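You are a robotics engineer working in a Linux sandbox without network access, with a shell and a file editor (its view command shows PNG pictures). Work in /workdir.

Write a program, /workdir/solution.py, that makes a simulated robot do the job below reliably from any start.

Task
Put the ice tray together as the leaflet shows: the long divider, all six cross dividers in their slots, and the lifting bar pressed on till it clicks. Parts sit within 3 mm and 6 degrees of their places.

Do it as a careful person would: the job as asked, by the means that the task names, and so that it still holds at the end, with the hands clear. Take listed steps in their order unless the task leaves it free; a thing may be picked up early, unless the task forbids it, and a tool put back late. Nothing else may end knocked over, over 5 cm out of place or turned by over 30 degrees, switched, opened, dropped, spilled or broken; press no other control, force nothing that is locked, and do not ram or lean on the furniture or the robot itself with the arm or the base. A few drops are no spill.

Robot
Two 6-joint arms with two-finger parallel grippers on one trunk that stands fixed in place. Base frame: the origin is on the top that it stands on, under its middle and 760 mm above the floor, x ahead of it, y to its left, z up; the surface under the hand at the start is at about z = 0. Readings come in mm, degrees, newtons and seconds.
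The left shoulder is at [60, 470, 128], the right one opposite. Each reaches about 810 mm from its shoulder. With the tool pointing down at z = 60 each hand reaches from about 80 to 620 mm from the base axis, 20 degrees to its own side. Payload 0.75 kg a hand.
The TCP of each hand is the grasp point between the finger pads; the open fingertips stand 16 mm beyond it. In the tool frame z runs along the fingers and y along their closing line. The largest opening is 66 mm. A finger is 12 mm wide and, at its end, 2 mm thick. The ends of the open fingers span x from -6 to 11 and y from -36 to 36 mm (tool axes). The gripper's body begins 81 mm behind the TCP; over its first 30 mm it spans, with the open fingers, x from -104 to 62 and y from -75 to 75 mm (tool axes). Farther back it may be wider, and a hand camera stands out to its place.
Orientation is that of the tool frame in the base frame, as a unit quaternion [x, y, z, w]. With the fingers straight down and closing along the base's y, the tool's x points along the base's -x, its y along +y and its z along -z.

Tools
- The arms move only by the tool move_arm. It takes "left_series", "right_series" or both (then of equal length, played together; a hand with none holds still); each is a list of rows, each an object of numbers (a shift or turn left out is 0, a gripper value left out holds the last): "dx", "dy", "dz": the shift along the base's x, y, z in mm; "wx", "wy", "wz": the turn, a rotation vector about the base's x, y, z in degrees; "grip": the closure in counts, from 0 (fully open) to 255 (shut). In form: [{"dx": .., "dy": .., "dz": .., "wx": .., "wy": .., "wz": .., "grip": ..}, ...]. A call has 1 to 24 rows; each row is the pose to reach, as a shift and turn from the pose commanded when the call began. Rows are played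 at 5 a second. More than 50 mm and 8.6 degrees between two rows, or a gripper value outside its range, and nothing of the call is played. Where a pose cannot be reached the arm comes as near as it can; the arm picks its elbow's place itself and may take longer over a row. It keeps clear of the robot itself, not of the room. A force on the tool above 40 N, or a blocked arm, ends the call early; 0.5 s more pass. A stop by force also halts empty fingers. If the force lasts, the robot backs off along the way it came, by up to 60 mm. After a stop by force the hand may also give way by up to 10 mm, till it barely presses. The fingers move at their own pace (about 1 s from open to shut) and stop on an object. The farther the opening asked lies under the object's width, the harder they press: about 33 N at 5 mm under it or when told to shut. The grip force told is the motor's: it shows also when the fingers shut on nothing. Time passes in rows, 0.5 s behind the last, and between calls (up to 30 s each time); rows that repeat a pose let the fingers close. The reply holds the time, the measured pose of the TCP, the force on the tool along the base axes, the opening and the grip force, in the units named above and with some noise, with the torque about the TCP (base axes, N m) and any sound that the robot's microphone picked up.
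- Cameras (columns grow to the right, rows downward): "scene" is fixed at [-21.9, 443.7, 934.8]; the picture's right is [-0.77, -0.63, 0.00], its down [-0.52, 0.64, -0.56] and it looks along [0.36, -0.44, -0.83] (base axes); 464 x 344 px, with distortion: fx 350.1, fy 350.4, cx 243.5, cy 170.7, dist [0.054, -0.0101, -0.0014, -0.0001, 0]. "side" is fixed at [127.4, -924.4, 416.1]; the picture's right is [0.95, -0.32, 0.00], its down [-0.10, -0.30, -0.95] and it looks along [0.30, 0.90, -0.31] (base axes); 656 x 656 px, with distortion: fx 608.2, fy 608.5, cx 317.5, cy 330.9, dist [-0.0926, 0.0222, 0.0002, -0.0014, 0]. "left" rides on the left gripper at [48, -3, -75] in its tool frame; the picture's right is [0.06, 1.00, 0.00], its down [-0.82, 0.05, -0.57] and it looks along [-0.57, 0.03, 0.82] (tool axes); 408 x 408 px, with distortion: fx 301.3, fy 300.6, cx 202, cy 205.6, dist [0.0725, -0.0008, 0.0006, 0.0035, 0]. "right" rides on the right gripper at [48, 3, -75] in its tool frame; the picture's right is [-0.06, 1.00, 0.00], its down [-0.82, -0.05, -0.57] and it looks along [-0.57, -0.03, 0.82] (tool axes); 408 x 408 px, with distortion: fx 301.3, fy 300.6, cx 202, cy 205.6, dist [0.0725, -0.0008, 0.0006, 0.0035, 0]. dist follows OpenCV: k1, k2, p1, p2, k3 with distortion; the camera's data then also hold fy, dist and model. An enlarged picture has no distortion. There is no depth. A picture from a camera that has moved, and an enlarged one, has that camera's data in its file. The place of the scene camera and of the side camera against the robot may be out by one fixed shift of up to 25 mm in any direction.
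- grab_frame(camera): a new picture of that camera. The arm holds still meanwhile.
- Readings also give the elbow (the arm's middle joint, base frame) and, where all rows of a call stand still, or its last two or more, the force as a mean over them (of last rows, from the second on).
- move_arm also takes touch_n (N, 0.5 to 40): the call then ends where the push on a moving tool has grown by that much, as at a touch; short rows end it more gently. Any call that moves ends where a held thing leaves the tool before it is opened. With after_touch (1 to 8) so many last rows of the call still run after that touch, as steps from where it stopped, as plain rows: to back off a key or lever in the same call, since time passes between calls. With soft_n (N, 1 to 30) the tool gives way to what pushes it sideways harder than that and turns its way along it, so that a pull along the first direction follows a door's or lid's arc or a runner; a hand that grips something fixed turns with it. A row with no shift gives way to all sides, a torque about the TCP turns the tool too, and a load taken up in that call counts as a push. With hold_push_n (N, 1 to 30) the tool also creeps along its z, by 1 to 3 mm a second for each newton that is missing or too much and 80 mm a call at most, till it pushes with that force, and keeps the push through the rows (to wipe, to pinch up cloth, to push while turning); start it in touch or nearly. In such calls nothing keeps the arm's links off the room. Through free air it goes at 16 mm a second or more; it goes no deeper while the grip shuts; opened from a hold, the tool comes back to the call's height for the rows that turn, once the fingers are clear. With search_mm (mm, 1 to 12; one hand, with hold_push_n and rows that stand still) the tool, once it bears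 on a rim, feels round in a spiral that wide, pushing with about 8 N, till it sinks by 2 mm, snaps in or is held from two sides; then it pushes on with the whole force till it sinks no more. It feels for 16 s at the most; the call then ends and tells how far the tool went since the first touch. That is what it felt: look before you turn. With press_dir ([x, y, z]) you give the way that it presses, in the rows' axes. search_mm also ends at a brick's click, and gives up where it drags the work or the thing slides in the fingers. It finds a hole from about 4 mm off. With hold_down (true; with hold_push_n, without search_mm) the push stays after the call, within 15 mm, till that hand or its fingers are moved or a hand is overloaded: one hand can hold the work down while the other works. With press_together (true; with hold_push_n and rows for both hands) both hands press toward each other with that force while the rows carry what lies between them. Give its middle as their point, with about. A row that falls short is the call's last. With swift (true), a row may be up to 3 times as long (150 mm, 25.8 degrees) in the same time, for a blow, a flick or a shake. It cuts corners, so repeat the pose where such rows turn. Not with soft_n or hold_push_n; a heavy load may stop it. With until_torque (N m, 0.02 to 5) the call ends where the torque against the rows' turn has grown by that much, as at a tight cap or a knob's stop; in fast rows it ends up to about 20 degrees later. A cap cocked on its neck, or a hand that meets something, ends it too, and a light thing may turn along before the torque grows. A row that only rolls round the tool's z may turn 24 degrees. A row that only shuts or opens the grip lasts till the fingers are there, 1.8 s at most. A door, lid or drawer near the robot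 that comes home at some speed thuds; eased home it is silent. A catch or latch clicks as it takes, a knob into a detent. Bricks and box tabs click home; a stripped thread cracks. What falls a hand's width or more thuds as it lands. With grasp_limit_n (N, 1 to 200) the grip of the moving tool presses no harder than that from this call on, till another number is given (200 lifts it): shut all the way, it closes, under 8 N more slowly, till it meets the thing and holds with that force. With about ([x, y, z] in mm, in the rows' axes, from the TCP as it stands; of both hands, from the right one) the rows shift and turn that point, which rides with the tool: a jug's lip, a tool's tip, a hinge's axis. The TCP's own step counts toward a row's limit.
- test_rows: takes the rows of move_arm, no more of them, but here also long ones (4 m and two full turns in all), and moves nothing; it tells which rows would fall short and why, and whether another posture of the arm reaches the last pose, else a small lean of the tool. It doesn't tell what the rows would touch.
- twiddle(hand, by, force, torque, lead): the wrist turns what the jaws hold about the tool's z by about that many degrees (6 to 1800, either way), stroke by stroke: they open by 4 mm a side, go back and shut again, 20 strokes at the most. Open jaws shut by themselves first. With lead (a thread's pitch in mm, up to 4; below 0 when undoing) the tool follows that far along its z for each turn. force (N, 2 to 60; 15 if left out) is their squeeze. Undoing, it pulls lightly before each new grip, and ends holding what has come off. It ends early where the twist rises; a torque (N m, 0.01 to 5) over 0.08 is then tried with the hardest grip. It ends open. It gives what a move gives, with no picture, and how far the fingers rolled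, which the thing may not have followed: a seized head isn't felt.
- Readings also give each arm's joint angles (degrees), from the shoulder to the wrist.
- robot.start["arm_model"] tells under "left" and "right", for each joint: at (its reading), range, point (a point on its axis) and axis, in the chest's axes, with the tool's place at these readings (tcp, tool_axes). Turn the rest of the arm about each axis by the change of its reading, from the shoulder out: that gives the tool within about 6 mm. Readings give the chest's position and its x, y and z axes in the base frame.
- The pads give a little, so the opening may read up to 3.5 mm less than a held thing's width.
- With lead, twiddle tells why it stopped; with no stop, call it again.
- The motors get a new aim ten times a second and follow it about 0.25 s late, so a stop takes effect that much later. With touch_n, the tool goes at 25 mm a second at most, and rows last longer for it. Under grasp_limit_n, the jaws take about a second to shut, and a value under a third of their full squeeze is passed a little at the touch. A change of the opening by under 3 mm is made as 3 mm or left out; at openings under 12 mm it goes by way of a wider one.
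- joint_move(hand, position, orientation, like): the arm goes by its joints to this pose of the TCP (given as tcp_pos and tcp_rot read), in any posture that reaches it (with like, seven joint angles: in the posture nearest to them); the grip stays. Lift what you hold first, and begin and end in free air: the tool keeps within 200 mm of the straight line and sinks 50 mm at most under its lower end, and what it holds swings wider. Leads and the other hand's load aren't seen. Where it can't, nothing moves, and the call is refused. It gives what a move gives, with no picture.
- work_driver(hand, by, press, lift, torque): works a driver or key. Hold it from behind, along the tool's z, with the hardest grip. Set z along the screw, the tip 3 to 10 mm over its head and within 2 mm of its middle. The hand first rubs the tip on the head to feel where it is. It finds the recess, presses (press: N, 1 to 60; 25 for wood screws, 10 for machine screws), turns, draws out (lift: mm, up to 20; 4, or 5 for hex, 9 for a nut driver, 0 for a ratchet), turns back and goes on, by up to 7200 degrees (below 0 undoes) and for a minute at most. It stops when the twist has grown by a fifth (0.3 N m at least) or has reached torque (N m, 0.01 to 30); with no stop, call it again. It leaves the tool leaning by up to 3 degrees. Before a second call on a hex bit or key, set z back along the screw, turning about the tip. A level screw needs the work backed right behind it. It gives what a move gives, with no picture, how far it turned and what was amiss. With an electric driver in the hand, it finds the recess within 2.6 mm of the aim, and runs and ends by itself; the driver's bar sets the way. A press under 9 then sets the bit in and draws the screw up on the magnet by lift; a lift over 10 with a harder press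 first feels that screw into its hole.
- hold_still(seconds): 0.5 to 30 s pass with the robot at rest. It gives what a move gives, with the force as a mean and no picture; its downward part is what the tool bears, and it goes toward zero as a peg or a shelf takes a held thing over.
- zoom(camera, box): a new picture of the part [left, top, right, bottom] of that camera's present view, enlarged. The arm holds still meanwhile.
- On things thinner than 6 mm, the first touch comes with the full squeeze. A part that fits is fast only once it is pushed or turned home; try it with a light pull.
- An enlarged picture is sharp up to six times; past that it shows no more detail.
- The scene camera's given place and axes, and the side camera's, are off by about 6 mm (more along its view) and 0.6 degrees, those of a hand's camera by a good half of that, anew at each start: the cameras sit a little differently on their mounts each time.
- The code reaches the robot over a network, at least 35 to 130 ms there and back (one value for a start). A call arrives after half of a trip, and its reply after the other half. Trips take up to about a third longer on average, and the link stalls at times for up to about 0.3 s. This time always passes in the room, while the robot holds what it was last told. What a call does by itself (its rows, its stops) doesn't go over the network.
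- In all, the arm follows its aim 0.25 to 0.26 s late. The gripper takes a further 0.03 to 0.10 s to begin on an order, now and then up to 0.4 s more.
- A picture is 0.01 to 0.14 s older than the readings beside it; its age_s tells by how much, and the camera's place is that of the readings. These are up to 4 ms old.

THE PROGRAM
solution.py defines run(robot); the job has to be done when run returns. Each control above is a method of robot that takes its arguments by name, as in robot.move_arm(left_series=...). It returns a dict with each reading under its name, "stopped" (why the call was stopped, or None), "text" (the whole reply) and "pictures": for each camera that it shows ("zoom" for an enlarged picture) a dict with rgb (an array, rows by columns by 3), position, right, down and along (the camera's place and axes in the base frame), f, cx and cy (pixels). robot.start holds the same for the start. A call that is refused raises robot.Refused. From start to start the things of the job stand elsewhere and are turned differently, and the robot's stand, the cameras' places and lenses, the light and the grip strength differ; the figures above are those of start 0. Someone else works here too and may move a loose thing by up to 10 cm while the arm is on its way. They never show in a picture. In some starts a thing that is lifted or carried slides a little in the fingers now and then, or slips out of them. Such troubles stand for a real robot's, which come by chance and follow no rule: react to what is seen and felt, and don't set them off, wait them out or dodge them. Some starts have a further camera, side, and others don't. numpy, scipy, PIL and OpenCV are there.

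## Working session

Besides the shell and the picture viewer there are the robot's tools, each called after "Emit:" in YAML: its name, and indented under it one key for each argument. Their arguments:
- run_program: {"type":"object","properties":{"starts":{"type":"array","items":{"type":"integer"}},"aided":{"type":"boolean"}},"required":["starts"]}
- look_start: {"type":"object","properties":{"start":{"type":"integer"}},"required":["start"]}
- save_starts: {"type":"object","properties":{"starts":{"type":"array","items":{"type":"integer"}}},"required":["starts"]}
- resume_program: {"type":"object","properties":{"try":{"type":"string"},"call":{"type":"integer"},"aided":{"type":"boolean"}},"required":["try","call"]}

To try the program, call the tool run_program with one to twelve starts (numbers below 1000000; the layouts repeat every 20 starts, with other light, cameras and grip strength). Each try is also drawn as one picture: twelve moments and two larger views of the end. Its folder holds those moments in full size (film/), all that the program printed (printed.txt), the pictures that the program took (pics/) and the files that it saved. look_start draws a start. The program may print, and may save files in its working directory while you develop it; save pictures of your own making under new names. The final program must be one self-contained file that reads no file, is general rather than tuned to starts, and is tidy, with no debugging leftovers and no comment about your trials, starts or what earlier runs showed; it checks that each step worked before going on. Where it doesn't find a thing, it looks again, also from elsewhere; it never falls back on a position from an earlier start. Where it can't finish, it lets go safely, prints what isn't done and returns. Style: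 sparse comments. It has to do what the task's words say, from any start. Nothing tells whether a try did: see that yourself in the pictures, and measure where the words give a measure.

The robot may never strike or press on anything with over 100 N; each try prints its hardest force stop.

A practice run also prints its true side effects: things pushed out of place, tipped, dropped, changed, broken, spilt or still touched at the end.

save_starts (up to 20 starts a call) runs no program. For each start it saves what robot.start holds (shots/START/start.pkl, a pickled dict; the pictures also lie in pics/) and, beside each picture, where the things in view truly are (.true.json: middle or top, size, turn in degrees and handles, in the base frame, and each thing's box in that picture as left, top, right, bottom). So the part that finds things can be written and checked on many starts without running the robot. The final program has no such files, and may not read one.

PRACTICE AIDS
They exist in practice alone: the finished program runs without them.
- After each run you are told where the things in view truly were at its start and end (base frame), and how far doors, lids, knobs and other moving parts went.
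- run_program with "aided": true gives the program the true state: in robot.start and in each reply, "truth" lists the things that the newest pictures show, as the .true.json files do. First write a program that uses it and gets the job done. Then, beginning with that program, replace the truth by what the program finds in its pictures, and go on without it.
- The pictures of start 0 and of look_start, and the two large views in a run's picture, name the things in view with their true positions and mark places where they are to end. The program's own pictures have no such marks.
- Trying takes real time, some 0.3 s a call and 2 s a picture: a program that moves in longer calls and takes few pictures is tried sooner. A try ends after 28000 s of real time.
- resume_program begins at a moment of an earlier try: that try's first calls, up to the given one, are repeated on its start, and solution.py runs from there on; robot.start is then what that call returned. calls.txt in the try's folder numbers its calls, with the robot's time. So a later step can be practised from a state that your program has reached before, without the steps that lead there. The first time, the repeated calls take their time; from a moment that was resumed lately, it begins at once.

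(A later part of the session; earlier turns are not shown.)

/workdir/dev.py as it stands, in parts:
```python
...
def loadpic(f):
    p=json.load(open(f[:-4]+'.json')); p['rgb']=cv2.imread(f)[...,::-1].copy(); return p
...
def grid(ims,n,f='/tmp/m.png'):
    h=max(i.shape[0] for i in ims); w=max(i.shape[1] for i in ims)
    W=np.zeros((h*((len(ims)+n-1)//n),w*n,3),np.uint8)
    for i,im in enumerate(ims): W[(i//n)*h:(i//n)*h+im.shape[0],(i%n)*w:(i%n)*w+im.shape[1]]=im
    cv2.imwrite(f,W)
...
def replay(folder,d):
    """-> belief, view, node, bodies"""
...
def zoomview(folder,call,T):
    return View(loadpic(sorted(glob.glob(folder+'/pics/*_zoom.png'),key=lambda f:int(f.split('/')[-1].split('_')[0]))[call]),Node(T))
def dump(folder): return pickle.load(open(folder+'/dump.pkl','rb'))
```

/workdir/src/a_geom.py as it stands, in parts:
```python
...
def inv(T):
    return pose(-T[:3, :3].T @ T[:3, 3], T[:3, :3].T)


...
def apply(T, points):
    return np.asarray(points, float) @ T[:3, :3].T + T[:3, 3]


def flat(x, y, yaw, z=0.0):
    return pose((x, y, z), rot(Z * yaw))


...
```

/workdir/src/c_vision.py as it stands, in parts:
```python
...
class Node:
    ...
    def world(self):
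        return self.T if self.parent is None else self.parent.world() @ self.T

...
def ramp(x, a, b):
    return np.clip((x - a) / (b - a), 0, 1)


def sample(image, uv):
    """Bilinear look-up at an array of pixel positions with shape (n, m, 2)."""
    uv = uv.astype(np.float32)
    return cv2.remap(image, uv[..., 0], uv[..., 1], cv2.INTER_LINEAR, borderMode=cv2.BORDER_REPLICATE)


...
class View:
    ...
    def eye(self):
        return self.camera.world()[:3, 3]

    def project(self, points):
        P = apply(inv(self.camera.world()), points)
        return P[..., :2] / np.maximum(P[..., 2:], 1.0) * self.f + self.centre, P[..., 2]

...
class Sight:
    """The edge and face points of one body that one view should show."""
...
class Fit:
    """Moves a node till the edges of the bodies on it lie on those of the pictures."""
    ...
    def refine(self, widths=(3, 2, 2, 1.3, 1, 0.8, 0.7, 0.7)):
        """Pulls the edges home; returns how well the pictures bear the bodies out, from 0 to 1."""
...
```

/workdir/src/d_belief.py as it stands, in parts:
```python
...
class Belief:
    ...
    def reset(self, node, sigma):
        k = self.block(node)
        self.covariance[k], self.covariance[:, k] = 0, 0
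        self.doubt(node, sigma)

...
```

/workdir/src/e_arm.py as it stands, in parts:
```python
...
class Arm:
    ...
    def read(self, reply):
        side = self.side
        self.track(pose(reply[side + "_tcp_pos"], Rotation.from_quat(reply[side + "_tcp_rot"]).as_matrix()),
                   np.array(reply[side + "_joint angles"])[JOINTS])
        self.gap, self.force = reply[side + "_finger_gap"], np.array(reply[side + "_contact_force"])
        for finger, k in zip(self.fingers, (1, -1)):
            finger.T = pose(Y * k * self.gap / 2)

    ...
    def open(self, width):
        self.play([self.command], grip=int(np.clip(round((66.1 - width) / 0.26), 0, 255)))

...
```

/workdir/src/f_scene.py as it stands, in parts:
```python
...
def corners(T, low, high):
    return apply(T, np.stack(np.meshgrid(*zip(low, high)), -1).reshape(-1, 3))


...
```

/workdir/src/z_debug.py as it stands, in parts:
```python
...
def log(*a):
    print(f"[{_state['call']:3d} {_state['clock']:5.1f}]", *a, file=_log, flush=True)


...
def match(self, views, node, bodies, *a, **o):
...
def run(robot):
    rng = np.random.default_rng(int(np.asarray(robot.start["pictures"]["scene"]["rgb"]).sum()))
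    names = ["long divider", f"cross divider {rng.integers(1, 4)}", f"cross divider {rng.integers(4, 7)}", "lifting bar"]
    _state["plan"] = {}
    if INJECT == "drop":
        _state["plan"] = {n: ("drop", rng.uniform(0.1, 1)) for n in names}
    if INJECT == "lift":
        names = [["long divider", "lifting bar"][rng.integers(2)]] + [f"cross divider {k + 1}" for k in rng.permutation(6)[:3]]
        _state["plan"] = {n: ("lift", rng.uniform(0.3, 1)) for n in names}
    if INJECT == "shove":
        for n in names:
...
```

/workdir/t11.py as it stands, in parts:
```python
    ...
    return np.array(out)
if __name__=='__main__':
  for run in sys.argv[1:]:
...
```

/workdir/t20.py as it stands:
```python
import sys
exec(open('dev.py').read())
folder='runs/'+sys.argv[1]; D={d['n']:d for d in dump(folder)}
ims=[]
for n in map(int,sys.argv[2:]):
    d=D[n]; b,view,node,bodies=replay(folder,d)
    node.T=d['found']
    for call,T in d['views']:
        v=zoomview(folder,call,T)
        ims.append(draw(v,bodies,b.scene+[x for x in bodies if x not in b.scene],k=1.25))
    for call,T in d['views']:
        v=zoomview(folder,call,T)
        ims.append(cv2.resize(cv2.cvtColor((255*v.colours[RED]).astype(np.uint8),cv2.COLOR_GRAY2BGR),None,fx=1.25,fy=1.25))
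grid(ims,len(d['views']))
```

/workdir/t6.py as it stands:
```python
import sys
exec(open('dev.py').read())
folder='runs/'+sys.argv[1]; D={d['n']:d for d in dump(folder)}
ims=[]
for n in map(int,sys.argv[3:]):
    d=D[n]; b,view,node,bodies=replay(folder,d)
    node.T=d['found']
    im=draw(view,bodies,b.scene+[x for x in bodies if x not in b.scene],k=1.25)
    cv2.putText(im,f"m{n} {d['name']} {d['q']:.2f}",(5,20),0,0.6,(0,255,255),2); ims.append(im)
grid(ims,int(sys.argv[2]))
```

View /tmp/m.png

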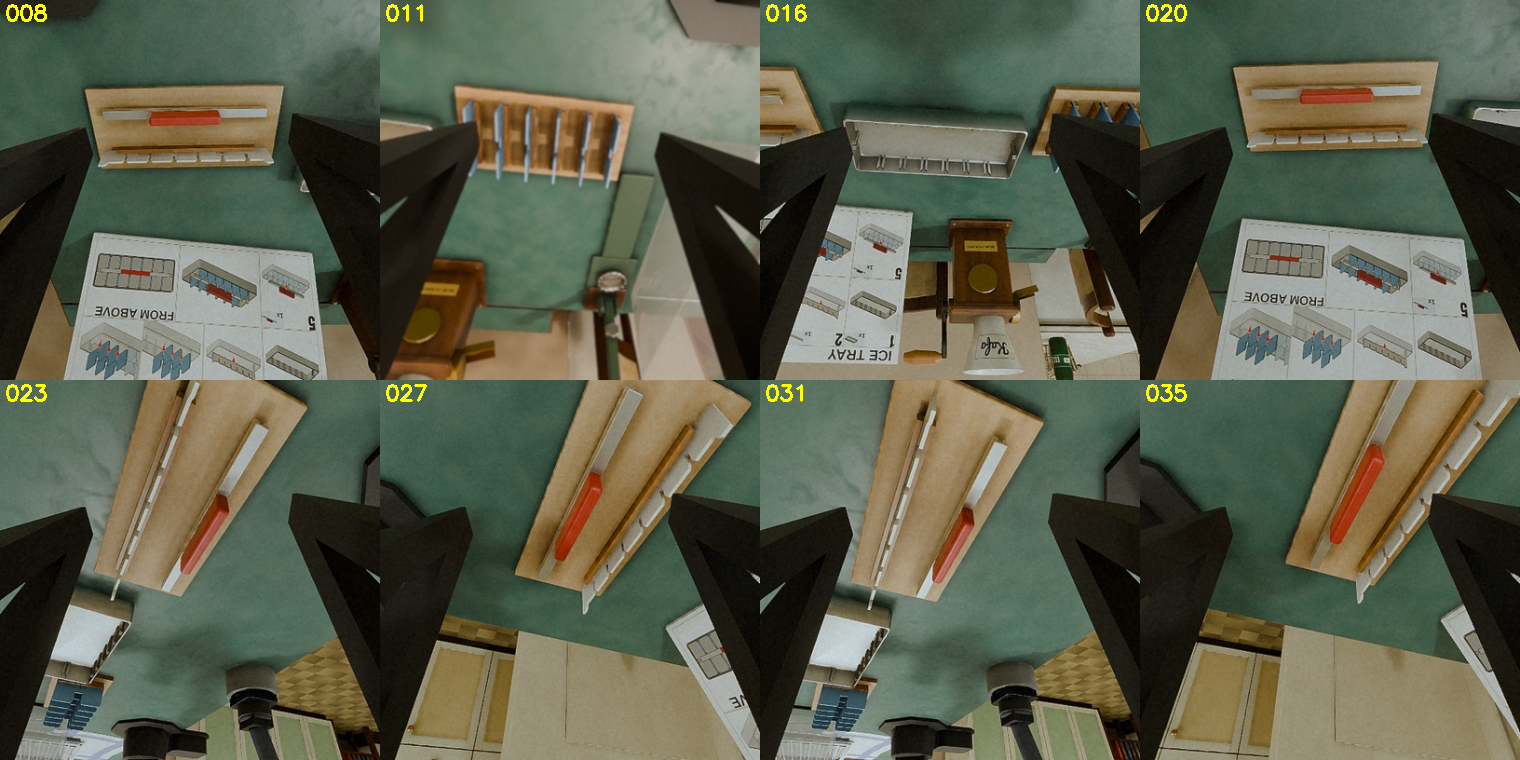

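```bash
cd /workdir && grep -l "other arm" runs/*/printed.txt runs/*/log.txt; grep -l "fell short" runs/*/printed.txt;  grep '^\[ *\([0-9]\|1[0-9]\|2[0-9]\|3[0-5]\) ' runs/042_start137/log.txt | grep ' m[0-9][0-9]' | cut -c1-150 | head -48
```

```text
runs/041_start137/printed.txt
runs/025_start54/printed.txt
runs/026_start55/printed.txt
runs/029_start69/printed.txt
runs/041_start137/printed.txt
[  2   0.8] m001 L jaws     q=0.95 d=[ 0.1 -0.7  7.2 -0.3  0.4 -0. ] s=[3.  3.  3.  0.3 0.4 0.3] t=0.2
[  4   1.9] m002 R jaws     q=0.99 d=[ 4.9  0.2 -2.1  0.2  0.6 -0.4] s=[3.  3.  3.  0.4 0.3 0.3] t=0.2
[  7   6.7] m003 R board    q=0.51 d=[ 0.9 -2.6 -2.6 -2.2  0.2  2.1] s=[27.4 24.  10.9  2.6  2.9  4.5] t=0.4
[  7   6.7] m004 R board    q=0.86 d=[-0.2  0.7  1.6  1.2 -0.5  2.1] s=[27.4 24.  10.9  2.6  2.9  4.5] t=0.1
[ 10  10.4] m005 L rack     q=0.73 d=[-1.7 -1.2  4.4 -2.5 -0.1 -2.3] s=[27.2 24.5 12.1  2.6  2.8  4.5] t=1.0
[ 13  15.7] m006 R tray     q=0.93 d=[-0.9 -1.3  0.3  0.1 -0.8  1.4] s=[ 9.5 11.6  4.6  0.4  0.8  3.5] t=0.4
[ 16  20.5] m007 R board    q=0.84 d=[-1.8 -0.2 -0.7 -0.9 -0.1 -0. ] s=[3.9 3.5 2.6 0.4 0.5 0.6] t=0.6
[ 18  25.9] m008 R board    q=0.72 d=[-8.3  0.   1.7 -2.7  0.5 -0. ] s=[3.9 3.2 2.1 0.6 0.4 0.4] t=0.5
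[ 21  33.3] m009 R board    q=0.80 d=[-3.7 -2.9  3.8  1.   1.2  0.7] s=[3.8 3.1 2.3 0.4 0.5 0.5] t=0.5
[ 21  33.3] m010 F lifting  q=0.47 d=[-0.1  4.7 11.9 -1.4  1.8 -0.7] s=[ 6.  7.  7. 10.  8.  3.] t=0.9
[ 21  33.3] m011 F lifting  q=0.30 d=[ -1.7   4.   -4.3 -25.8  -0.7  -0.8] s=[ 6.  7.  7. 10.  8.  3.] t=0.5
[ 21  33.3] m012 F lifting  q=0.32 d=[-1.2  7.  19.9 64.1  2.2  0.7] s=[ 6.  7.  7. 10.  8.  3.] t=0.7
[ 21  33.3] m013 F lifting  q=0.44 d=[ 1.1 14.3 -6.2 30.2 -0.8  1.8] s=[ 6.  7.  7. 10.  8.  3.] t=1.0
[ 21  33.3] m014 F lifting  q=0.30 d=[ -1.7 -19.7   0.9 -17.8  -4.4   4.2] s=[ 6.  7.  7. 10.  8.  3.] t=0.8
[ 21  33.3] m015 F lifting  q=0.19 d=[ 4.5 -8.1  0.2 12.1  0.6 -0. ] s=[5. 2. 3. 5. 2. 2.] t=0.9
[ 21  33.3] m016 F lifting  q=0.36 d=[-29.5   1.6  -1.1   3.1   0.2   0.1] s=[5. 2. 3. 5. 2. 2.] t=0.6
[ 21  33.3] m017 F lifting  q=0.36 d=[28.   1.4 -0.9  2.7 -0.2  0.6] s=[5. 2. 3. 5. 2. 2.] t=0.6
[ 21  33.3] m018 F lifting  q=0.19 d=[-0.4  0.1  1.5 -5.  -0.1  0.8] s=[5. 2. 3. 5. 2. 2.] t=0.9
[ 24  48.2] m019 R board    q=0.82 d=[ 0.9 -1.3 -3.3 -1.3 -0.  -0.4] s=[3.  3.8 2.3 0.6 0.4 0.5] t=0.6
[ 27  55.6] m020 R board    q=0.83 d=[-3.2  0.8  2.2  0.5  0.9  0.6] s=[3.6 2.9 2.3 0.4 0.5 0.5] t=0.7
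[ 27  55.6] m021 F lifting  q=0.40 d=[25.5  3.  14.7 -2.4  0.   5.7] s=[ 6.  7.  7. 10.  8.  3.] t=1.1
[ 27  55.6] m022 F lifting  q=0.29 d=[ 23.2   5.1  -4.  -19.1   4.7   2.3] s=[ 6.  7.  7. 10.  8.  3.] t=0.9
[ 27  55.6] m023 F lifting  q=0.31 d=[25.5  3.5 14.  51.4 -0.5  2.4] s=[ 6.  7.  7. 10.  8.  3.] t=0.9
[ 27  55.6] m024 F lifting  q=0.38 d=[17.9 11.4 -4.7 23.2  4.4  0.2] s=[ 6.  7.  7. 10.  8.  3.] t=0.9
[ 27  55.6] m025 F lifting  q=0.26 d=[ 21.5 -30.8  -4.2 -28.7   3.9  -8.9] s=[ 6.  7.  7. 10.  8.  3.] t=0.9
[ 27  55.6] m026 F lifting  q=0.36 d=[ 5.2 -7.5 -7.2 13.7  2.8 -1.1] s=[5. 2. 3. 5. 2. 2.] t=0.6
[ 27  55.6] m027 F lifting  q=0.31 d=[-24.5  -1.6   0.6   0.6   0.7   2.5] s=[5. 2. 3. 5. 2. 2.] t=0.6
[ 27  55.6] m028 F lifting  q=0.35 d=[28.7  0.7 -2.1  2.   0.5 -0.2] s=[5. 2. 3. 5. 2. 2.] t=0.6
[ 27  55.6] m029 F lifting  q=0.36 d=[ 5.2 -7.5 -7.2 13.7  2.8 -1.1] s=[5. 2. 3. 5. 2. 2.] t=0.8
[ 30  69.2] m030 R board    q=0.89 d=[ 0.4  1.3 -1.2  0.2  0.2 -0.3] s=[3.  3.3 2.3 0.5 0.3 0.4] t=0.3
[ 32  73.4] m031 R board    q=0.72 d=[-3.3 -2.7 -2.9 -2.1 -0.2  0. ] s=[2.3 2.9 1.9 0.5 0.3 0.4] t=0.5
[ 35  80.8] m032 R board    q=0.84 d=[-2.9  3.7  4.4  1.   0.9  0.3] s=[3.6 2.9 2.2 0.4 0.5 0.5] t=0.8
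[ 35  80.8] m033 F lifting  q=0.44 d=[-35.7   4.2  15.4  -2.2  -0.2   0.8] s=[ 6.  7.  7. 10.  8.  3.] t=1.6
[ 35  80.8] m034 F lifting  q=0.25 d=[-31.    7.5  -1.8 -27.4  -0.4   1.1] s=[ 6.  7.  7. 10.  8.  3.] t=1.0
[ 35  80.8] m035 F lifting  q=0.34 d=[-35.5   5.6  21.9  67.2  -0.6   0.8] s=[ 6.  7.  7. 10.  8.  3.] t=1.0
[ 35  80.8] m036 F lifting  q=0.32 d=[-24.5  19.1  -7.2  33.1   1.6   1.2] s=[ 6.  7.  7. 10.  8.  3.] t=1.1
[ 35  80.8] m037 F lifting  q=0.32 d=[-23.2 -28.3  -5.7 -17.7 -15.8  10.8] s=[ 6.  7.  7. 10.  8.  3.] t=0.7
[ 35  80.8] m038 F lifting  q=0.19 d=[-0.   0.3  0.1 -2.5 -0.6  0. ] s=[5. 2. 3. 5. 2. 2.] t=0.5
[ 35  80.8] m039 F lifting  q=0.46 d=[-30.7   0.4   0.2   0.9   0.1  -0.2] s=[5. 2. 3. 5. 2. 2.] t=0.4
[ 35  80.8] m040 F lifting  q=0.46 d=[29.9 -0.1  0.1 -0.5 -0.4  0. ] s=[5. 2. 3. 5. 2. 2.] t=0.3
[ 35  80.8] m041 F lifting  q=0.19 d=[-0.3  0.3  0.2 -2.9 -0.5  0.1] s=[5. 2. 3. 5. 2. 2.] t=0.6
```

```bash
cd /workdir && python3 t20.py 042_start137 10 && cp /tmp/m.png /tmp/a.png && python3 t6.py 042_start137 3 7 8 9 && python3 - <<'EOF'
import cv2,numpy as np
a=cv2.imread('/tmp/a.png'); b=cv2.imread('/tmp/m.png')
cv2.imwrite('/tmp/m.png',np.vstack([a[:330],a[510:840],b[:330]]))
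EOF
```

```text
(no output)
```

View /tmp/m.png

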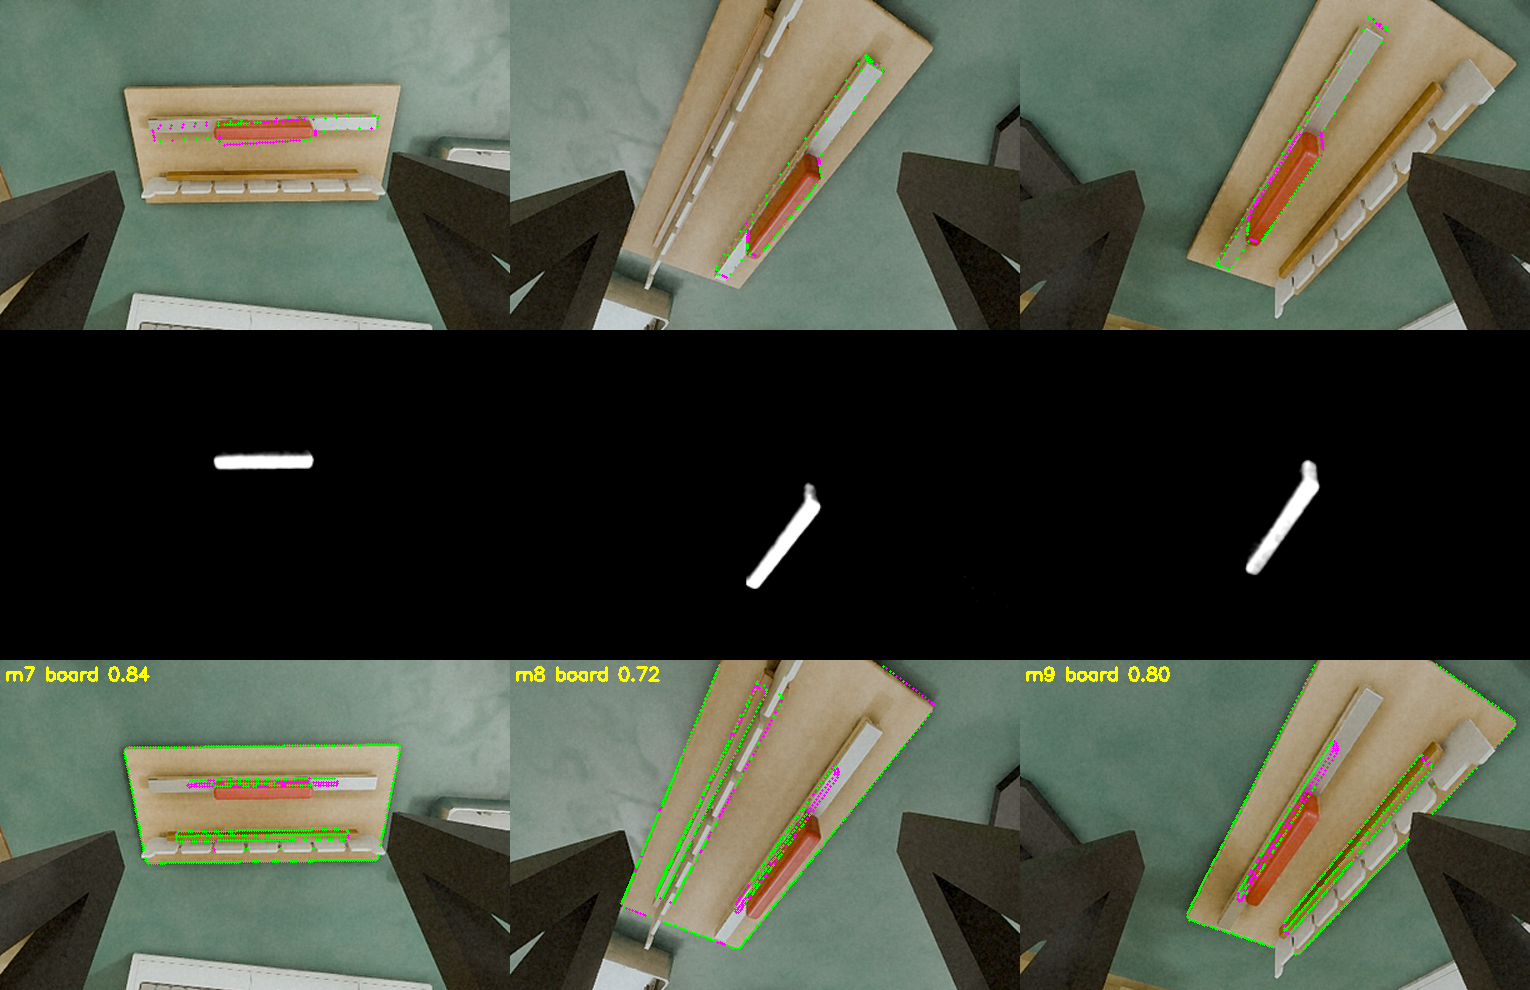

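```bash
cd /workdir && cat > t21.py <<'EOF'
"""bar inspections: frozen cameras against cameras tied to the board"""
import sys,os
exec(open('dev.py').read())
def cases(folder):
    D=dump(folder); by_call={}
    for d in D:
        if d['name'] in('board','rack','tray') and d['q']>=0.5: by_call[d['call']]=d
    seen=set()
    for d in D:
        if d['name']=='lifting bar' and len(d['views'])==3:
            key=tuple(c for c,_ in d['views'])
            if key in seen: continue
            seen.add(key)
            group=[e for e in D if e['name']=='lifting bar' and tuple(c for c,_ in e['views'])==key]
            yield d,group,[by_call.get(c) for c in key]
if __name__=='__main__':
  for f in sys.argv[1:]:
    folder='runs/'+f
    for d,group,ties in list(cases(folder))[:6]:
        if any(t is None or t['name']!='board' for t in ties): continue
        b,view,node,bodies=replay(folder,d)
        board=[n for n,(k,*_) in zip(b.scene,d['scene']) if k[0]=='board'][0]
        B=board.world()
        out=[]
        for tied in (0,1):
            views=[zoomview(folder,c,B@inv(t['found'])@t['camera'] if tied else T) for (c,T),t in zip(d['views'],ties)]
            for T0 in (d['node'],B@flat(0,-30,0,16)):
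                node.T=T0; b.reset(node,[6,7,7,10,8,3])
                q,T,_=b.match(views,node,bodies,tries=2)
                qs=[]
                for v in views:
                    node.T=T; qs.append(Fit([v],node,bodies,b.scene,np.diag([2.5]*3+[.25]*3)).refine((2,1.5,1,.7)))
                e=inv(B)@T
                out.append(f"{q:.2f}/{np.mean(qs):.2f} {e[:3,3]} r{np.degrees(np.arcsin(e[2,1])):.0f}")
        print(f,d['n'],' | '.join(out),flush=True)
EOF
python3 t21.py 042_start137 039_start115 037_start106
```

```text
042_start137 10 0.47/0.43 [ -2.  -29.   12.2] r-1 | 0.48/0.46 [  1.  -29.2  12.6] r1 | 0.51/0.53 [ -0.6 -30.   15.5] r-1 | 0.54/0.62 [ -0.6 -20.   17.8] r20
042_start137 21 0.41/0.65 [ -0.4 -21.2  16.8] r-17 | 0.56/0.58 [ -0.6 -30.2  15.2] r1 | 0.48/0.69 [  0.  -20.4  17.5] r-19 | 0.54/0.66 [ -0.  -21.   17.3] r18
042_start137 33 0.45/0.73 [  0.6 -30.2  15.7] r-2 | 0.53/0.73 [  1.  -30.2  15.7] r2 | 0.48/0.72 [ -0.7 -29.8  16.9] r-2 | 0.53/0.72 [  0.5 -29.6  16.5] r3
042_start137 297 0.52/0.60 [  1.  -30.   15.2] r-1 | 0.53/0.59 [  1.1 -30.   15.2] r1 | 0.51/0.56 [  0.7 -30.   15.2] r-0 | 0.52/0.56 [  0.8 -30.   15.2] r0
042_start137 308 0.47/0.55 [  0.4 -29.9  15.2] r-1 | 0.52/0.55 [  0.4 -29.9  15.2] r1 | 0.46/0.55 [  0.3 -29.8  15.3] r-1 | 0.49/0.65 [  1.7 -19.4  18.1] r19
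039_start115 21 0.45/0.45 [  0.2 -27.3   0.5] r6 | 0.43/0.51 [  1.  -26.   13.2] r4 | 0.46/0.54 [  0.1 -28.4  14.5] r-2 | 0.49/0.54 [ -0.  -28.6  14.6] r2
039_start115 46 0.48/0.55 [  0.5 -27.5  12.9] r-4 | 0.54/0.57 [  0.4 -28.9  13.2] r1 | 0.39/0.54 [  1.2 -28.   15.5] r-4 | 0.44/0.56 [  0.8 -29.2  15.2] r2
039_start115 57 0.51/0.57 [ -0.8 -29.5  14.5] r-1 | 0.54/0.57 [ -0.9 -29.6  14.5] r1 | 0.49/0.58 [ -0.3 -29.7  15.6] r-1 | 0.56/0.57 [ -0.3 -29.9  15.6] r1
039_start115 69 0.38/0.55 [  0.4 -26.6  15.1] r-6 | 0.50/0.55 [  0.7 -29.8  14.9] r1 | 0.38/0.57 [  0.9 -29.   15.1] r-2 | 0.48/0.54 [  1.  -29.6  15.4] r1
037_start106 10 0.49/0.62 [  3.2 -27.2  12.7] r-4 | 0.52/0.63 [  3.4 -27.   12.8] r4 | 0.43/0.59 [  3.2 -28.9  15.7] r-3 | 0.45/0.62 [  3.8 -28.   16.1] r4
037_start106 268 0.47/0.56 [  0.2 -27.3  13.1] r-5 | 0.47/0.57 [  0.4 -27.3  13.1] r4 | 0.52/0.56 [  0.7 -28.7  13.9] r-3 | 0.53/0.57 [  0.7 -28.6  13.9] r3
037_start106 279 0.46/0.58 [  1.1 -29.5  13.5] r-1 | 0.50/0.58 [  1.  -29.6  13.6] r1 | 0.53/0.64 [  1.  -29.2  14.4] r-2 | 0.57/0.65 [  0.9 -29.3  14.5] r2
```

```bash
cd /workdir && cat > t22.py <<'EOF'
import sys
exec(open('t21.py').read().split("if __name__")[0])
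def feats(view):
    image=view.rgb.astype(np.float32)
    r,g,b=cv2.split(np.log(cv2.GaussianBlur(image,(0,0),1.0)+8))
    warm,cool=r-g,b-g
    hue=(np.exp(warm)-1)/np.maximum(np.exp(warm)-np.exp(cool),1e-3)
    return warm,cool,hue,r
ims=[]
np.set_printoptions(precision=2)
for f in sys.argv[1:]:
    folder='runs/'+f
    for d,group,ties in list(cases(folder))[:1]:
        if any(t is None or t['name']!='board' for t in ties): continue
        b,view,node,bodies=replay(folder,d)
        board=[n for n,(k,*_) in zip(b.scene,d['scene']) if k[0]=='board'][0]; B=board.world()
        row=[]
        for (c,T),t in zip(d['views'],ties):
            v=zoomview(folder,c,B@inv(t['found'])@t['camera']); node.T=B@flat(0,-30,0,16)
            w,co,h,r=feats(v)
            s=Sight(v,bodies[0],b.scene)
            for name,sel in (('top',s.skin[:,6]>.5),('side',s.skin[:,6]<.5)):
                if sel.sum()>3:
                    uv=v.project(apply(node.world(),s.skin[sel,:3]))[0][None]
                    print(f,c,name,sel.sum(),*[f"{n} {np.percentile(sample(x,uv),[20,50,80])}" for n,x in (('warm',w),('cool',co),('hue',h),('r',r))])
            uv=v.project(apply(B,[(x,y,z) for x in range(-80,81,10) for y,z in((22.2,14),(22.2,18))]))[0][None]
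            print(f,c,'rail  ',*[f"{n} {np.percentile(sample(x,uv),[20,50,80])}" for n,x in (('warm',w),('cool',co),('hue',h),('r',r))])
            uv=v.project(apply(B,[(x,y,10) for x in range(-80,81,10) for y in(-5,-50)]))[0][None]
            print(f,c,'board ',*[f"{n} {np.percentile(sample(x,uv),[20,50,80])}" for n,x in (('warm',w),('cool',co),('hue',h),('r',r))])
            cc=v.project(node.world()[:3,3][None]+20*Z)[0][0].astype(int); x0,y0=np.clip(cc-70,0,408-140)
            row.append(cv2.resize(v.rgb[y0:y0+140,x0:x0+140,::-1],None,fx=2.6,fy=2.6,interpolation=cv2.INTER_CUBIC))
        ims+=row[1:]
grid(ims,4)
EOF
python3 t22.py 042_start137 039_start115 037_start106 037_start100
```

```text
042_start137 5 top 16 warm [0.83 0.86 0.92] cool [-0.45 -0.36 -0.32] hue [0.81 0.82 0.82] r [5.19 5.2  5.21]
042_start137 5 side 64 warm [0.67 0.82 0.9 ] cool [-1.02 -0.85 -0.68] hue [0.64 0.67 0.75] r [5.03 5.07 5.1 ]
042_start137 5 rail   warm [0.42 0.46 0.5 ] cool [-1.38 -1.26 -1.12] hue [0.43 0.45 0.47] r [4.52 4.67 4.77]
042_start137 5 board  warm [0.15 0.17 0.2 ] cool [-0.44 -0.33 -0.3 ] hue [0.38 0.38 0.39] r [5.05 5.11 5.13]
042_start137 6 top 16 warm [0.52 0.54 0.61] cool [-0.17 -0.16 -0.14] hue [0.83 0.83 0.85] r [5.07 5.08 5.1 ]
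042_start137 6 side 64 warm [0.38 0.72 0.8 ] cool [-1.48 -1.19 -0.51] hue [0.54 0.6  0.62] r [4.69 4.74 4.77]
042_start137 6 rail   warm [0.08 0.12 0.17] cool [-0.27 -0.17 -0.13] hue [0.4  0.43 0.44] r [4.93 4.98 5.04]
042_start137 6 board  warm [0.15 0.16 0.58] cool [-0.32 -0.28 -0.19] hue [0.39 0.4  0.83] r [4.97 5.   5.08]
042_start137 7 top 16 warm [1.03 1.05 1.14] cool [-1.45 -0.92 -0.78] hue [0.74 0.76 0.77] r [5.02 5.06 5.08]
042_start137 7 side 52 warm [0.65 0.85 1.03] cool [-1.54 -1.44 -0.88] hue [0.62 0.63 0.7 ] r [4.86 4.92 4.95]
042_start137 7 rail   warm [0.46 0.49 0.51] cool [-1.68 -1.57 -1.47] hue [0.43 0.44 0.46] r [4.34 4.46 4.63]
042_start137 7 board  warm [0.15 0.19 0.22] cool [-0.49 -0.4  -0.31] hue [0.38 0.38 0.39] r [4.91 4.97 5.01]
039_start115 6 top 16 warm [1.16 1.18 1.22] cool [-1.01 -0.84 -0.78] hue [0.79 0.8  0.8 ] r [5.32 5.34 5.36]
039_start115 6 side 64 warm [0.48 0.82 1.07] cool [-1.29 -0.77 -0.37] hue [0.67 0.71 0.72] r [5.14 5.15 5.18]
039_start115 6 rail   warm [0.52 0.54 0.56] cool [-1.66 -1.5  -1.38] hue [0.48 0.48 0.48] r [4.67 4.75 4.88]
039_start115 6 board  warm [0.28 0.3  0.35] cool [-0.64 -0.51 -0.44] hue [0.46 0.47 0.48] r [5.15 5.25 5.3 ]
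039_start115 7 top 16 warm [0.73 0.77 0.84] cool [-0.29 -0.25 -0.23] hue [0.84 0.84 0.84] r [5.27 5.29 5.32]
039_start115 7 side 64 warm [0.65 0.86 1.03] cool [-1.64 -1.43 -0.91] hue [0.62 0.65 0.7 ] r [4.84 4.89 4.93]
039_start115 7 rail   warm [0.25 0.32 0.38] cool [-0.55 -0.38 -0.27] hue [0.52 0.54 0.55] r [5.08 5.11 5.2 ]
039_start115 7 board  warm [0.28 0.3  0.73] cool [-0.47 -0.43 -0.33] hue [0.48 0.48 0.8 ] r [5.17 5.21 5.27]
039_start115 8 top 16 warm [1.25 1.27 1.3 ] cool [-1.58 -1.4  -1.32] hue [0.77 0.77 0.78] r [5.4  5.41 5.42]
039_start115 8 side 32 warm [0.7  0.96 1.05] cool [-1.8  -1.45 -0.56] hue [0.68 0.69 0.7 ] r [5.21 5.24 5.27]
039_start115 8 rail   warm [0.56 0.57 0.58] cool [-1.88 -1.74 -1.64] hue [0.48 0.48 0.49] r [4.66 4.81 4.97]
039_start115 8 board  warm [0.29 0.32 0.39] cool [-0.68 -0.58 -0.47] hue [0.46 0.47 0.48] r [5.23 5.3  5.37]
037_start106 5 top 16 warm [1.22 1.26 1.29] cool [-1.23 -1.08 -0.81] hue [0.79 0.8  0.81] r [5.32 5.33 5.34]
037_start106 5 side 64 warm [0.54 0.85 1.1 ] cool [-1.3  -0.86 -0.49] hue [0.66 0.69 0.72] r [4.99 5.02 5.07]
037_start106 5 rail   warm [0.53 0.54 0.56] cool [-1.6  -1.46 -1.33] hue [0.48 0.49 0.49] r [4.72 4.76 4.8 ]
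037_start106 5 board  warm [0.29 0.31 0.33] cool [-0.59 -0.51 -0.47] hue [0.47 0.47 0.48] r [5.2  5.28 5.29]
037_start106 6 top 16 warm [0.67 0.71 0.79] cool [-0.24 -0.21 -0.19] hue [0.84 0.85 0.85] r [5.33 5.34 5.35]
037_start106 6 side 53 warm [0.59 0.81 0.95] cool [-1.62 -1.22 -0.78] hue [0.62 0.64 0.67] r [4.84 4.87 4.91]
037_start106 6 rail   warm [0.23 0.27 0.35] cool [-0.41 -0.3  -0.24] hue [0.55 0.55 0.56] r [5.09 5.21 5.25]
037_start106 6 board  warm [0.28 0.3  0.78] cool [-0.47 -0.41 -0.32] hue [0.48 0.49 0.82] r [5.2  5.26 5.32]
037_start106 7 top 16 warm [1.34 1.37 1.39] cool [-1.61 -1.55 -1.49] hue [0.78 0.79 0.8 ] r [5.22 5.24 5.26]
037_start106 7 side 24 warm [0.75 0.94 1.03] cool [-1.6  -1.4  -0.69] hue [0.67 0.68 0.7 ] r [4.93 4.96 4.99]
037_start106 7 rail   warm [0.58 0.59 0.61] cool [-1.8  -1.63 -1.53] hue [0.49 0.5  0.51] r [4.49 4.53 4.61]
037_start106 7 board  warm [0.3  0.33 0.37] cool [-0.68 -0.6  -0.52] hue [0.46 0.47 0.48] r [5.12 5.17 5.23]
037_start100 5 top 16 warm [1.25 1.27 1.3 ] cool [-1.38 -1.19 -1.03] hue [0.78 0.79 0.79] r [5.28 5.29 5.31]
037_start100 5 side 64 warm [0.52 0.93 1.12] cool [-1.56 -1.04 -0.51] hue [0.64 0.7  0.73] r [4.98 5.02 5.06]
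037_start100 5 rail   warm [0.53 0.55 0.56] cool [-1.66 -1.53 -1.47] hue [0.47 0.48 0.49] r [4.61 4.65 4.71]
037_start100 5 board  warm [0.28 0.29 0.35] cool [-0.68 -0.56 -0.5 ] hue [0.44 0.45 0.46] r [5.14 5.24 5.27]
037_start100 6 top 16 warm [0.68 0.75 0.84] cool [-0.3  -0.25 -0.24] hue [0.82 0.83 0.83] r [5.41 5.42 5.43]
037_start100 6 side 64 warm [0.38 0.64 0.86] cool [-1.64 -0.94 -0.75] hue [0.46 0.6  0.63] r [4.9  4.95 5.02]
037_start100 6 rail   warm [0.2  0.26 0.36] cool [-0.5  -0.32 -0.23] hue [0.52 0.52 0.53] r [5.14 5.26 5.37]
037_start100 6 board  warm [0.29 0.31 0.74] cool [-0.58 -0.49 -0.29] hue [0.46 0.46 0.82] r [5.22 5.28 5.41]
037_start100 7 top 16 warm [1.29 1.31 1.33] cool [-1.4  -1.26 -1.17] hue [0.79 0.79 0.8 ] r [5.28 5.29 5.3 ]
037_start100 7 side 64 warm [0.39 0.97 1.14] cool [-1.68 -0.91 -0.36] hue [0.63 0.72 0.73] r [4.97 5.02 5.05]
037_start100 7 rail   warm [0.57 0.57 0.59] cool [-1.83 -1.71 -1.54] hue [0.48 0.49 0.5 ] r [4.47 4.56 4.62]
037_start100 7 board  warm [0.28 0.31 1.07] cool [-1.13 -0.61 -0.52] hue [0.44 0.44 0.73] r [5.22 5.25 5.31]
```

View /tmp/m.png

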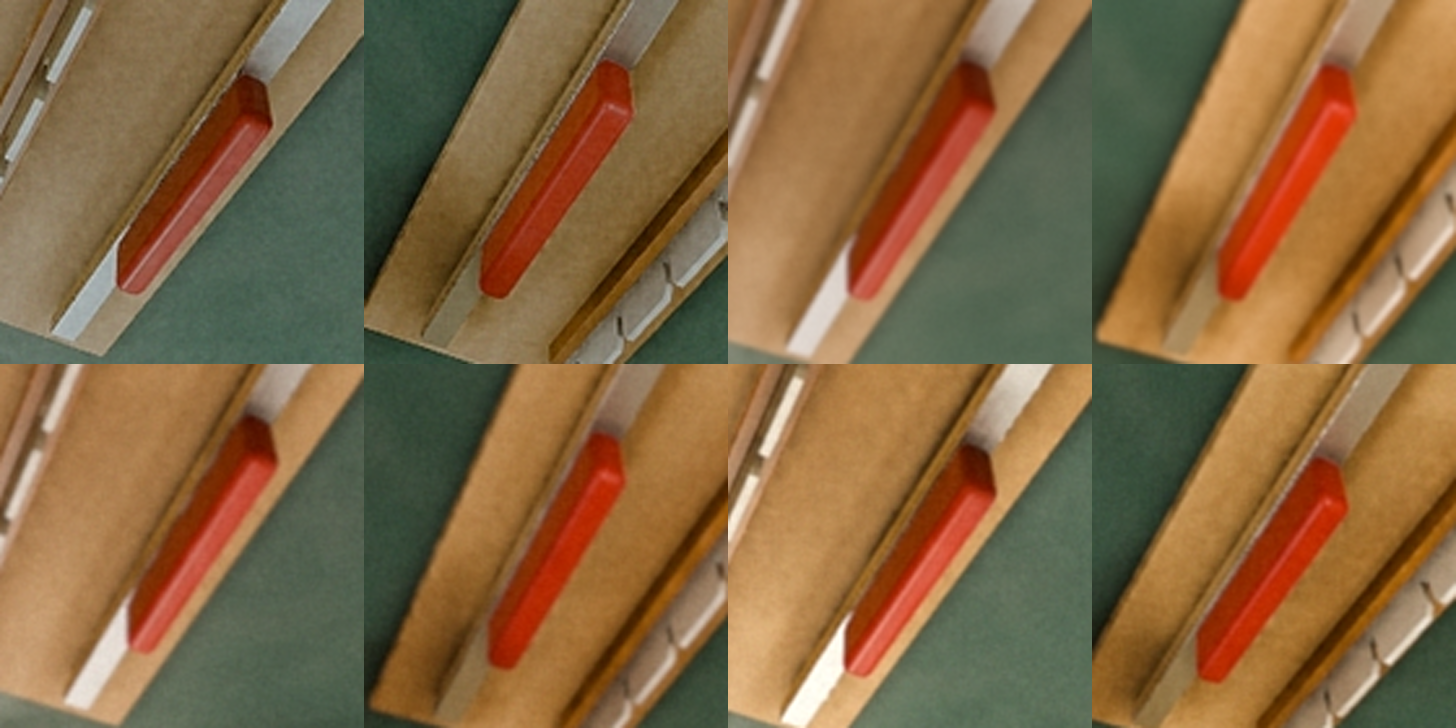

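```bash
cd /workdir && cat > t23.py <<'EOF'
import sys,os
exec(open('dev.py').read())
np.set_printoptions(precision=2)
def feats(rgb):
    r,g,b=cv2.split(np.log(cv2.GaussianBlur(rgb.astype(np.float32),(0,0),1.0)+8))
    warm,cool=r-g,b-g
    return warm,cool,(np.exp(warm)-1)/np.maximum(np.exp(warm)-np.exp(cool),1e-3)
H=np.zeros((30,30)); rows=[]
for folder in sorted(glob.glob('runs/03[4-9]_*')+glob.glob('runs/042*')):
    if not os.path.exists(folder+'/dump.pkl'): continue
    D=dump(folder); files=sorted(glob.glob(folder+'/pics/*_zoom.png'),key=lambda f:int(f.split('/')[-1].split('_')[0]))
    res={}
    for name in('rack','board'):
        ds=[d for d in D if d['name']==name and d['q']>.6]
        worst=[]
        for d in ds[::max(1,len(ds)//5)]:
            p=loadpic(files[d['call']]); w,c,h=feats(p['rgb'])
            P=apply(inv(d['camera'])@d['found'],corners(np.eye(4),(-118,-58,10),(118,58,20)))
            if P[:,2].min()<10: continue
            uv=P[:,:2]/P[:,2:]*p['f']+[p['cx'],p['cy']]
            m=np.zeros(w.shape,np.uint8); cv2.fillConvexPoly(m,cv2.convexHull(uv.round().astype(np.int32)),1)
            old=ramp(w,.25,.4)*ramp(h,.64,.76)
            far=cv2.dilate((old>.5).astype(np.uint8),np.ones((61,61),np.uint8))==0
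            sel=(m>0)&far&(w>.5)
            if sel.sum()>30: worst.append([np.percentile(h[sel],95),np.percentile(w[sel],95),(ramp(w,.55,.7)*ramp(h,.54,.61))[sel].sum()])
        res[name]=np.max(worst,0) if worst else None
    print(folder[5:],res,flush=True)
EOF
python3 t23.py | sed 's/array//g'
```

```text
034_start82 {'rack': ([  0.63,   0.72, 472.06], dtype=float32), 'board': ([0.54, 0.56, 0.02], dtype=float32)}
034_start83 {'rack': ([  0.63,   0.7 , 619.97], dtype=float32), 'board': ([  0.59,   0.66, 124.36], dtype=float32)}
034_start84 {'rack': ([  0.57,   0.64, 103.27], dtype=float32), 'board': ([  0.58,   0.63, 102.53], dtype=float32)}
034_start85 {'rack': ([   0.62,    0.7 , 1253.54], dtype=float32), 'board': ([  0.63,   0.72, 527.55], dtype=float32)}
034_start86 {'rack': ([  0.63,   0.69, 493.12], dtype=float32), 'board': ([  0.63,   0.72, 153.46], dtype=float32)}
034_start87 {'rack': ([  0.61,   0.7 , 608.45], dtype=float32), 'board': ([ 0.58,  0.64, 40.06], dtype=float32)}
034_start88 {'rack': ([  0.61,   0.69, 639.85], dtype=float32), 'board': ([ 0.58,  0.63, 99.68], dtype=float32)}
034_start89 {'rack': ([  0.61,   0.69, 779.88], dtype=float32), 'board': ([  0.57,   0.69, 104.92], dtype=float32)}
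034_start90 {'rack': ([  0.61,   0.65, 150.37], dtype=float32), 'board': ([0.56, 0.57, 0.02], dtype=float32)}
034_start91 {'rack': ([  0.62,   0.65, 150.9 ], dtype=float32), 'board': ([ 0.56,  0.61, 28.58], dtype=float32)}
035_start92 {'rack': ([  0.64,   0.73, 545.66], dtype=float32), 'board': ([0.53, 0.6 , 0.05], dtype=float32)}
035_start93 {'rack': ([  0.63,   0.72, 438.98], dtype=float32), 'board': ([  0.64,   0.72, 324.3 ], dtype=float32)}
035_start94 {'rack': ([  0.66,   0.72, 381.49], dtype=float32), 'board': ([ 0.58,  0.65, 11.02], dtype=float32)}
035_start95 {'rack': ([  0.6 ,   0.7 , 515.87], dtype=float32), 'board': ([  0.6 ,   0.7 , 934.39], dtype=float32)}
035_start96 {'rack': ([0.54, 0.59, 0.58], dtype=float32), 'board': ([0.62, 0.59, 0.79], dtype=float32)}
035_start97 {'rack': ([ 0.6 ,  0.63, 53.84], dtype=float32), 'board': ([  0.61,   0.72, 207.16], dtype=float32)}
036_start94 {'rack': ([  0.62,   0.7 , 322.61], dtype=float32), 'board': ([ 0.58,  0.64, 55.3 ], dtype=float32)}
036_start95 {'rack': ([  0.6 ,   0.7 , 501.69], dtype=float32), 'board': ([0.53, 0.58, 0.01], dtype=float32)}
036_start97 {'rack': ([  0.65,   0.72, 418.76], dtype=float32), 'board': ([ 0.56,  0.62, 18.99], dtype=float32)}
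036_start98 {'rack': ([  0.64,   0.7 , 499.46], dtype=float32), 'board': ([0.54, 0.59, 1.21], dtype=float32)}
036_start99 {'rack': ([  0.61,   0.7 , 637.2 ], dtype=float32), 'board': ([  0.57,   0.67, 269.13], dtype=float32)}
037_start100 {'rack': ([  0.58,   0.66, 204.81], dtype=float32), 'board': ([  0.6 ,   0.67, 232.45], dtype=float32)}
037_start101 {'rack': ([  0.62,   0.7 , 730.37], dtype=float32), 'board': ([0.56, 0.6 , 1.23], dtype=float32)}
037_start102 {'rack': ([  0.6 ,   0.68, 422.28], dtype=float32), 'board': ([  0.64,   0.71, 217.98], dtype=float32)}
037_start103 {'rack': ([  0.62,   0.68, 314.28], dtype=float32), 'board': ([0.53, 0.64, 9.9 ], dtype=float32)}
037_start104 {'rack': ([  0.6 ,   0.68, 523.25], dtype=float32), 'board': ([0.55, 0.59, 0.01], dtype=float32)}
037_start105 {'rack': ([  0.63,   0.71, 860.01], dtype=float32), 'board': ([  0.6 ,   0.73, 181.88], dtype=float32)}
037_start106 {'rack': ([  0.65,   0.7 , 377.01], dtype=float32), 'board': ([ 0.57,  0.67, 40.97], dtype=float32)}
037_start107 {'rack': ([  0.6 ,   0.66, 392.47], dtype=float32), 'board': ([ 0.57,  0.65, 83.29], dtype=float32)}
037_start108 {'rack': ([  0.62,   0.71, 593.45], dtype=float32), 'board': ([ 0.59,  0.65, 45.03], dtype=float32)}
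037_start109 {'rack': ([  0.63,   0.66, 270.66], dtype=float32), 'board': ([  0.63,   0.68, 608.66], dtype=float32)}
038_start105 {'rack': ([  0.63,   0.71, 987.08], dtype=float32), 'board': ([  0.57,   0.66, 106.04], dtype=float32)}
038_start107 {'rack': ([  0.6 ,   0.66, 370.51], dtype=float32), 'board': ([  0.58,   0.65, 143.19], dtype=float32)}
039_start107 {'rack': ([  0.6 ,   0.7 , 341.22], dtype=float32), 'board': ([  0.63,   0.71, 385.65], dtype=float32)}
039_start110 {'rack': ([  0.64,   0.71, 756.45], dtype=float32), 'board': ([ 0.58,  0.67, 94.34], dtype=float32)}
039_start111 {'rack': ([  0.62,   0.7 , 689.62], dtype=float32), 'board': ([0.57, 0.59, 0.44], dtype=float32)}
039_start112 {'rack': ([  0.6 ,   0.64, 142.17], dtype=float32), 'board': ([  0.62,   0.66, 133.71], dtype=float32)}
039_start113 {'rack': ([  0.64,   0.7 , 636.2 ], dtype=float32), 'board': ([  0.6 ,   0.69, 557.27], dtype=float32)}
039_start114 {'rack': ([  0.64,   0.72, 960.26], dtype=float32), 'board': ([  0.62,   0.7 , 329.51], dtype=float32)}
039_start115 {'rack': ([  0.64,   0.68, 476.21], dtype=float32), 'board': ([0.49, 0.59, 0.  ], dtype=float32)}
039_start116 {'rack': ([  0.6 ,   0.69, 321.45], dtype=float32), 'board': ([  0.63,   0.73, 437.15], dtype=float32)}
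039_start117 {'rack': ([ 0.6 ,  0.6 , 33.11], dtype=float32), 'board': ([ 0.61,  0.64, 42.03], dtype=float32)}
039_start118 {'rack': ([  0.6 ,   0.67, 540.72], dtype=float32), 'board': ([  0.59,   0.69, 273.65], dtype=float32)}
039_start119 {'rack': ([  0.59,   0.68, 267.49], dtype=float32), 'board': ([ 0.57,  0.61, 46.16], dtype=float32)}
042_start137 {'rack': ([  0.61,   0.69, 628.58], dtype=float32), 'board': ([ 0.6 ,  0.6 , 51.37], dtype=float32)}
```

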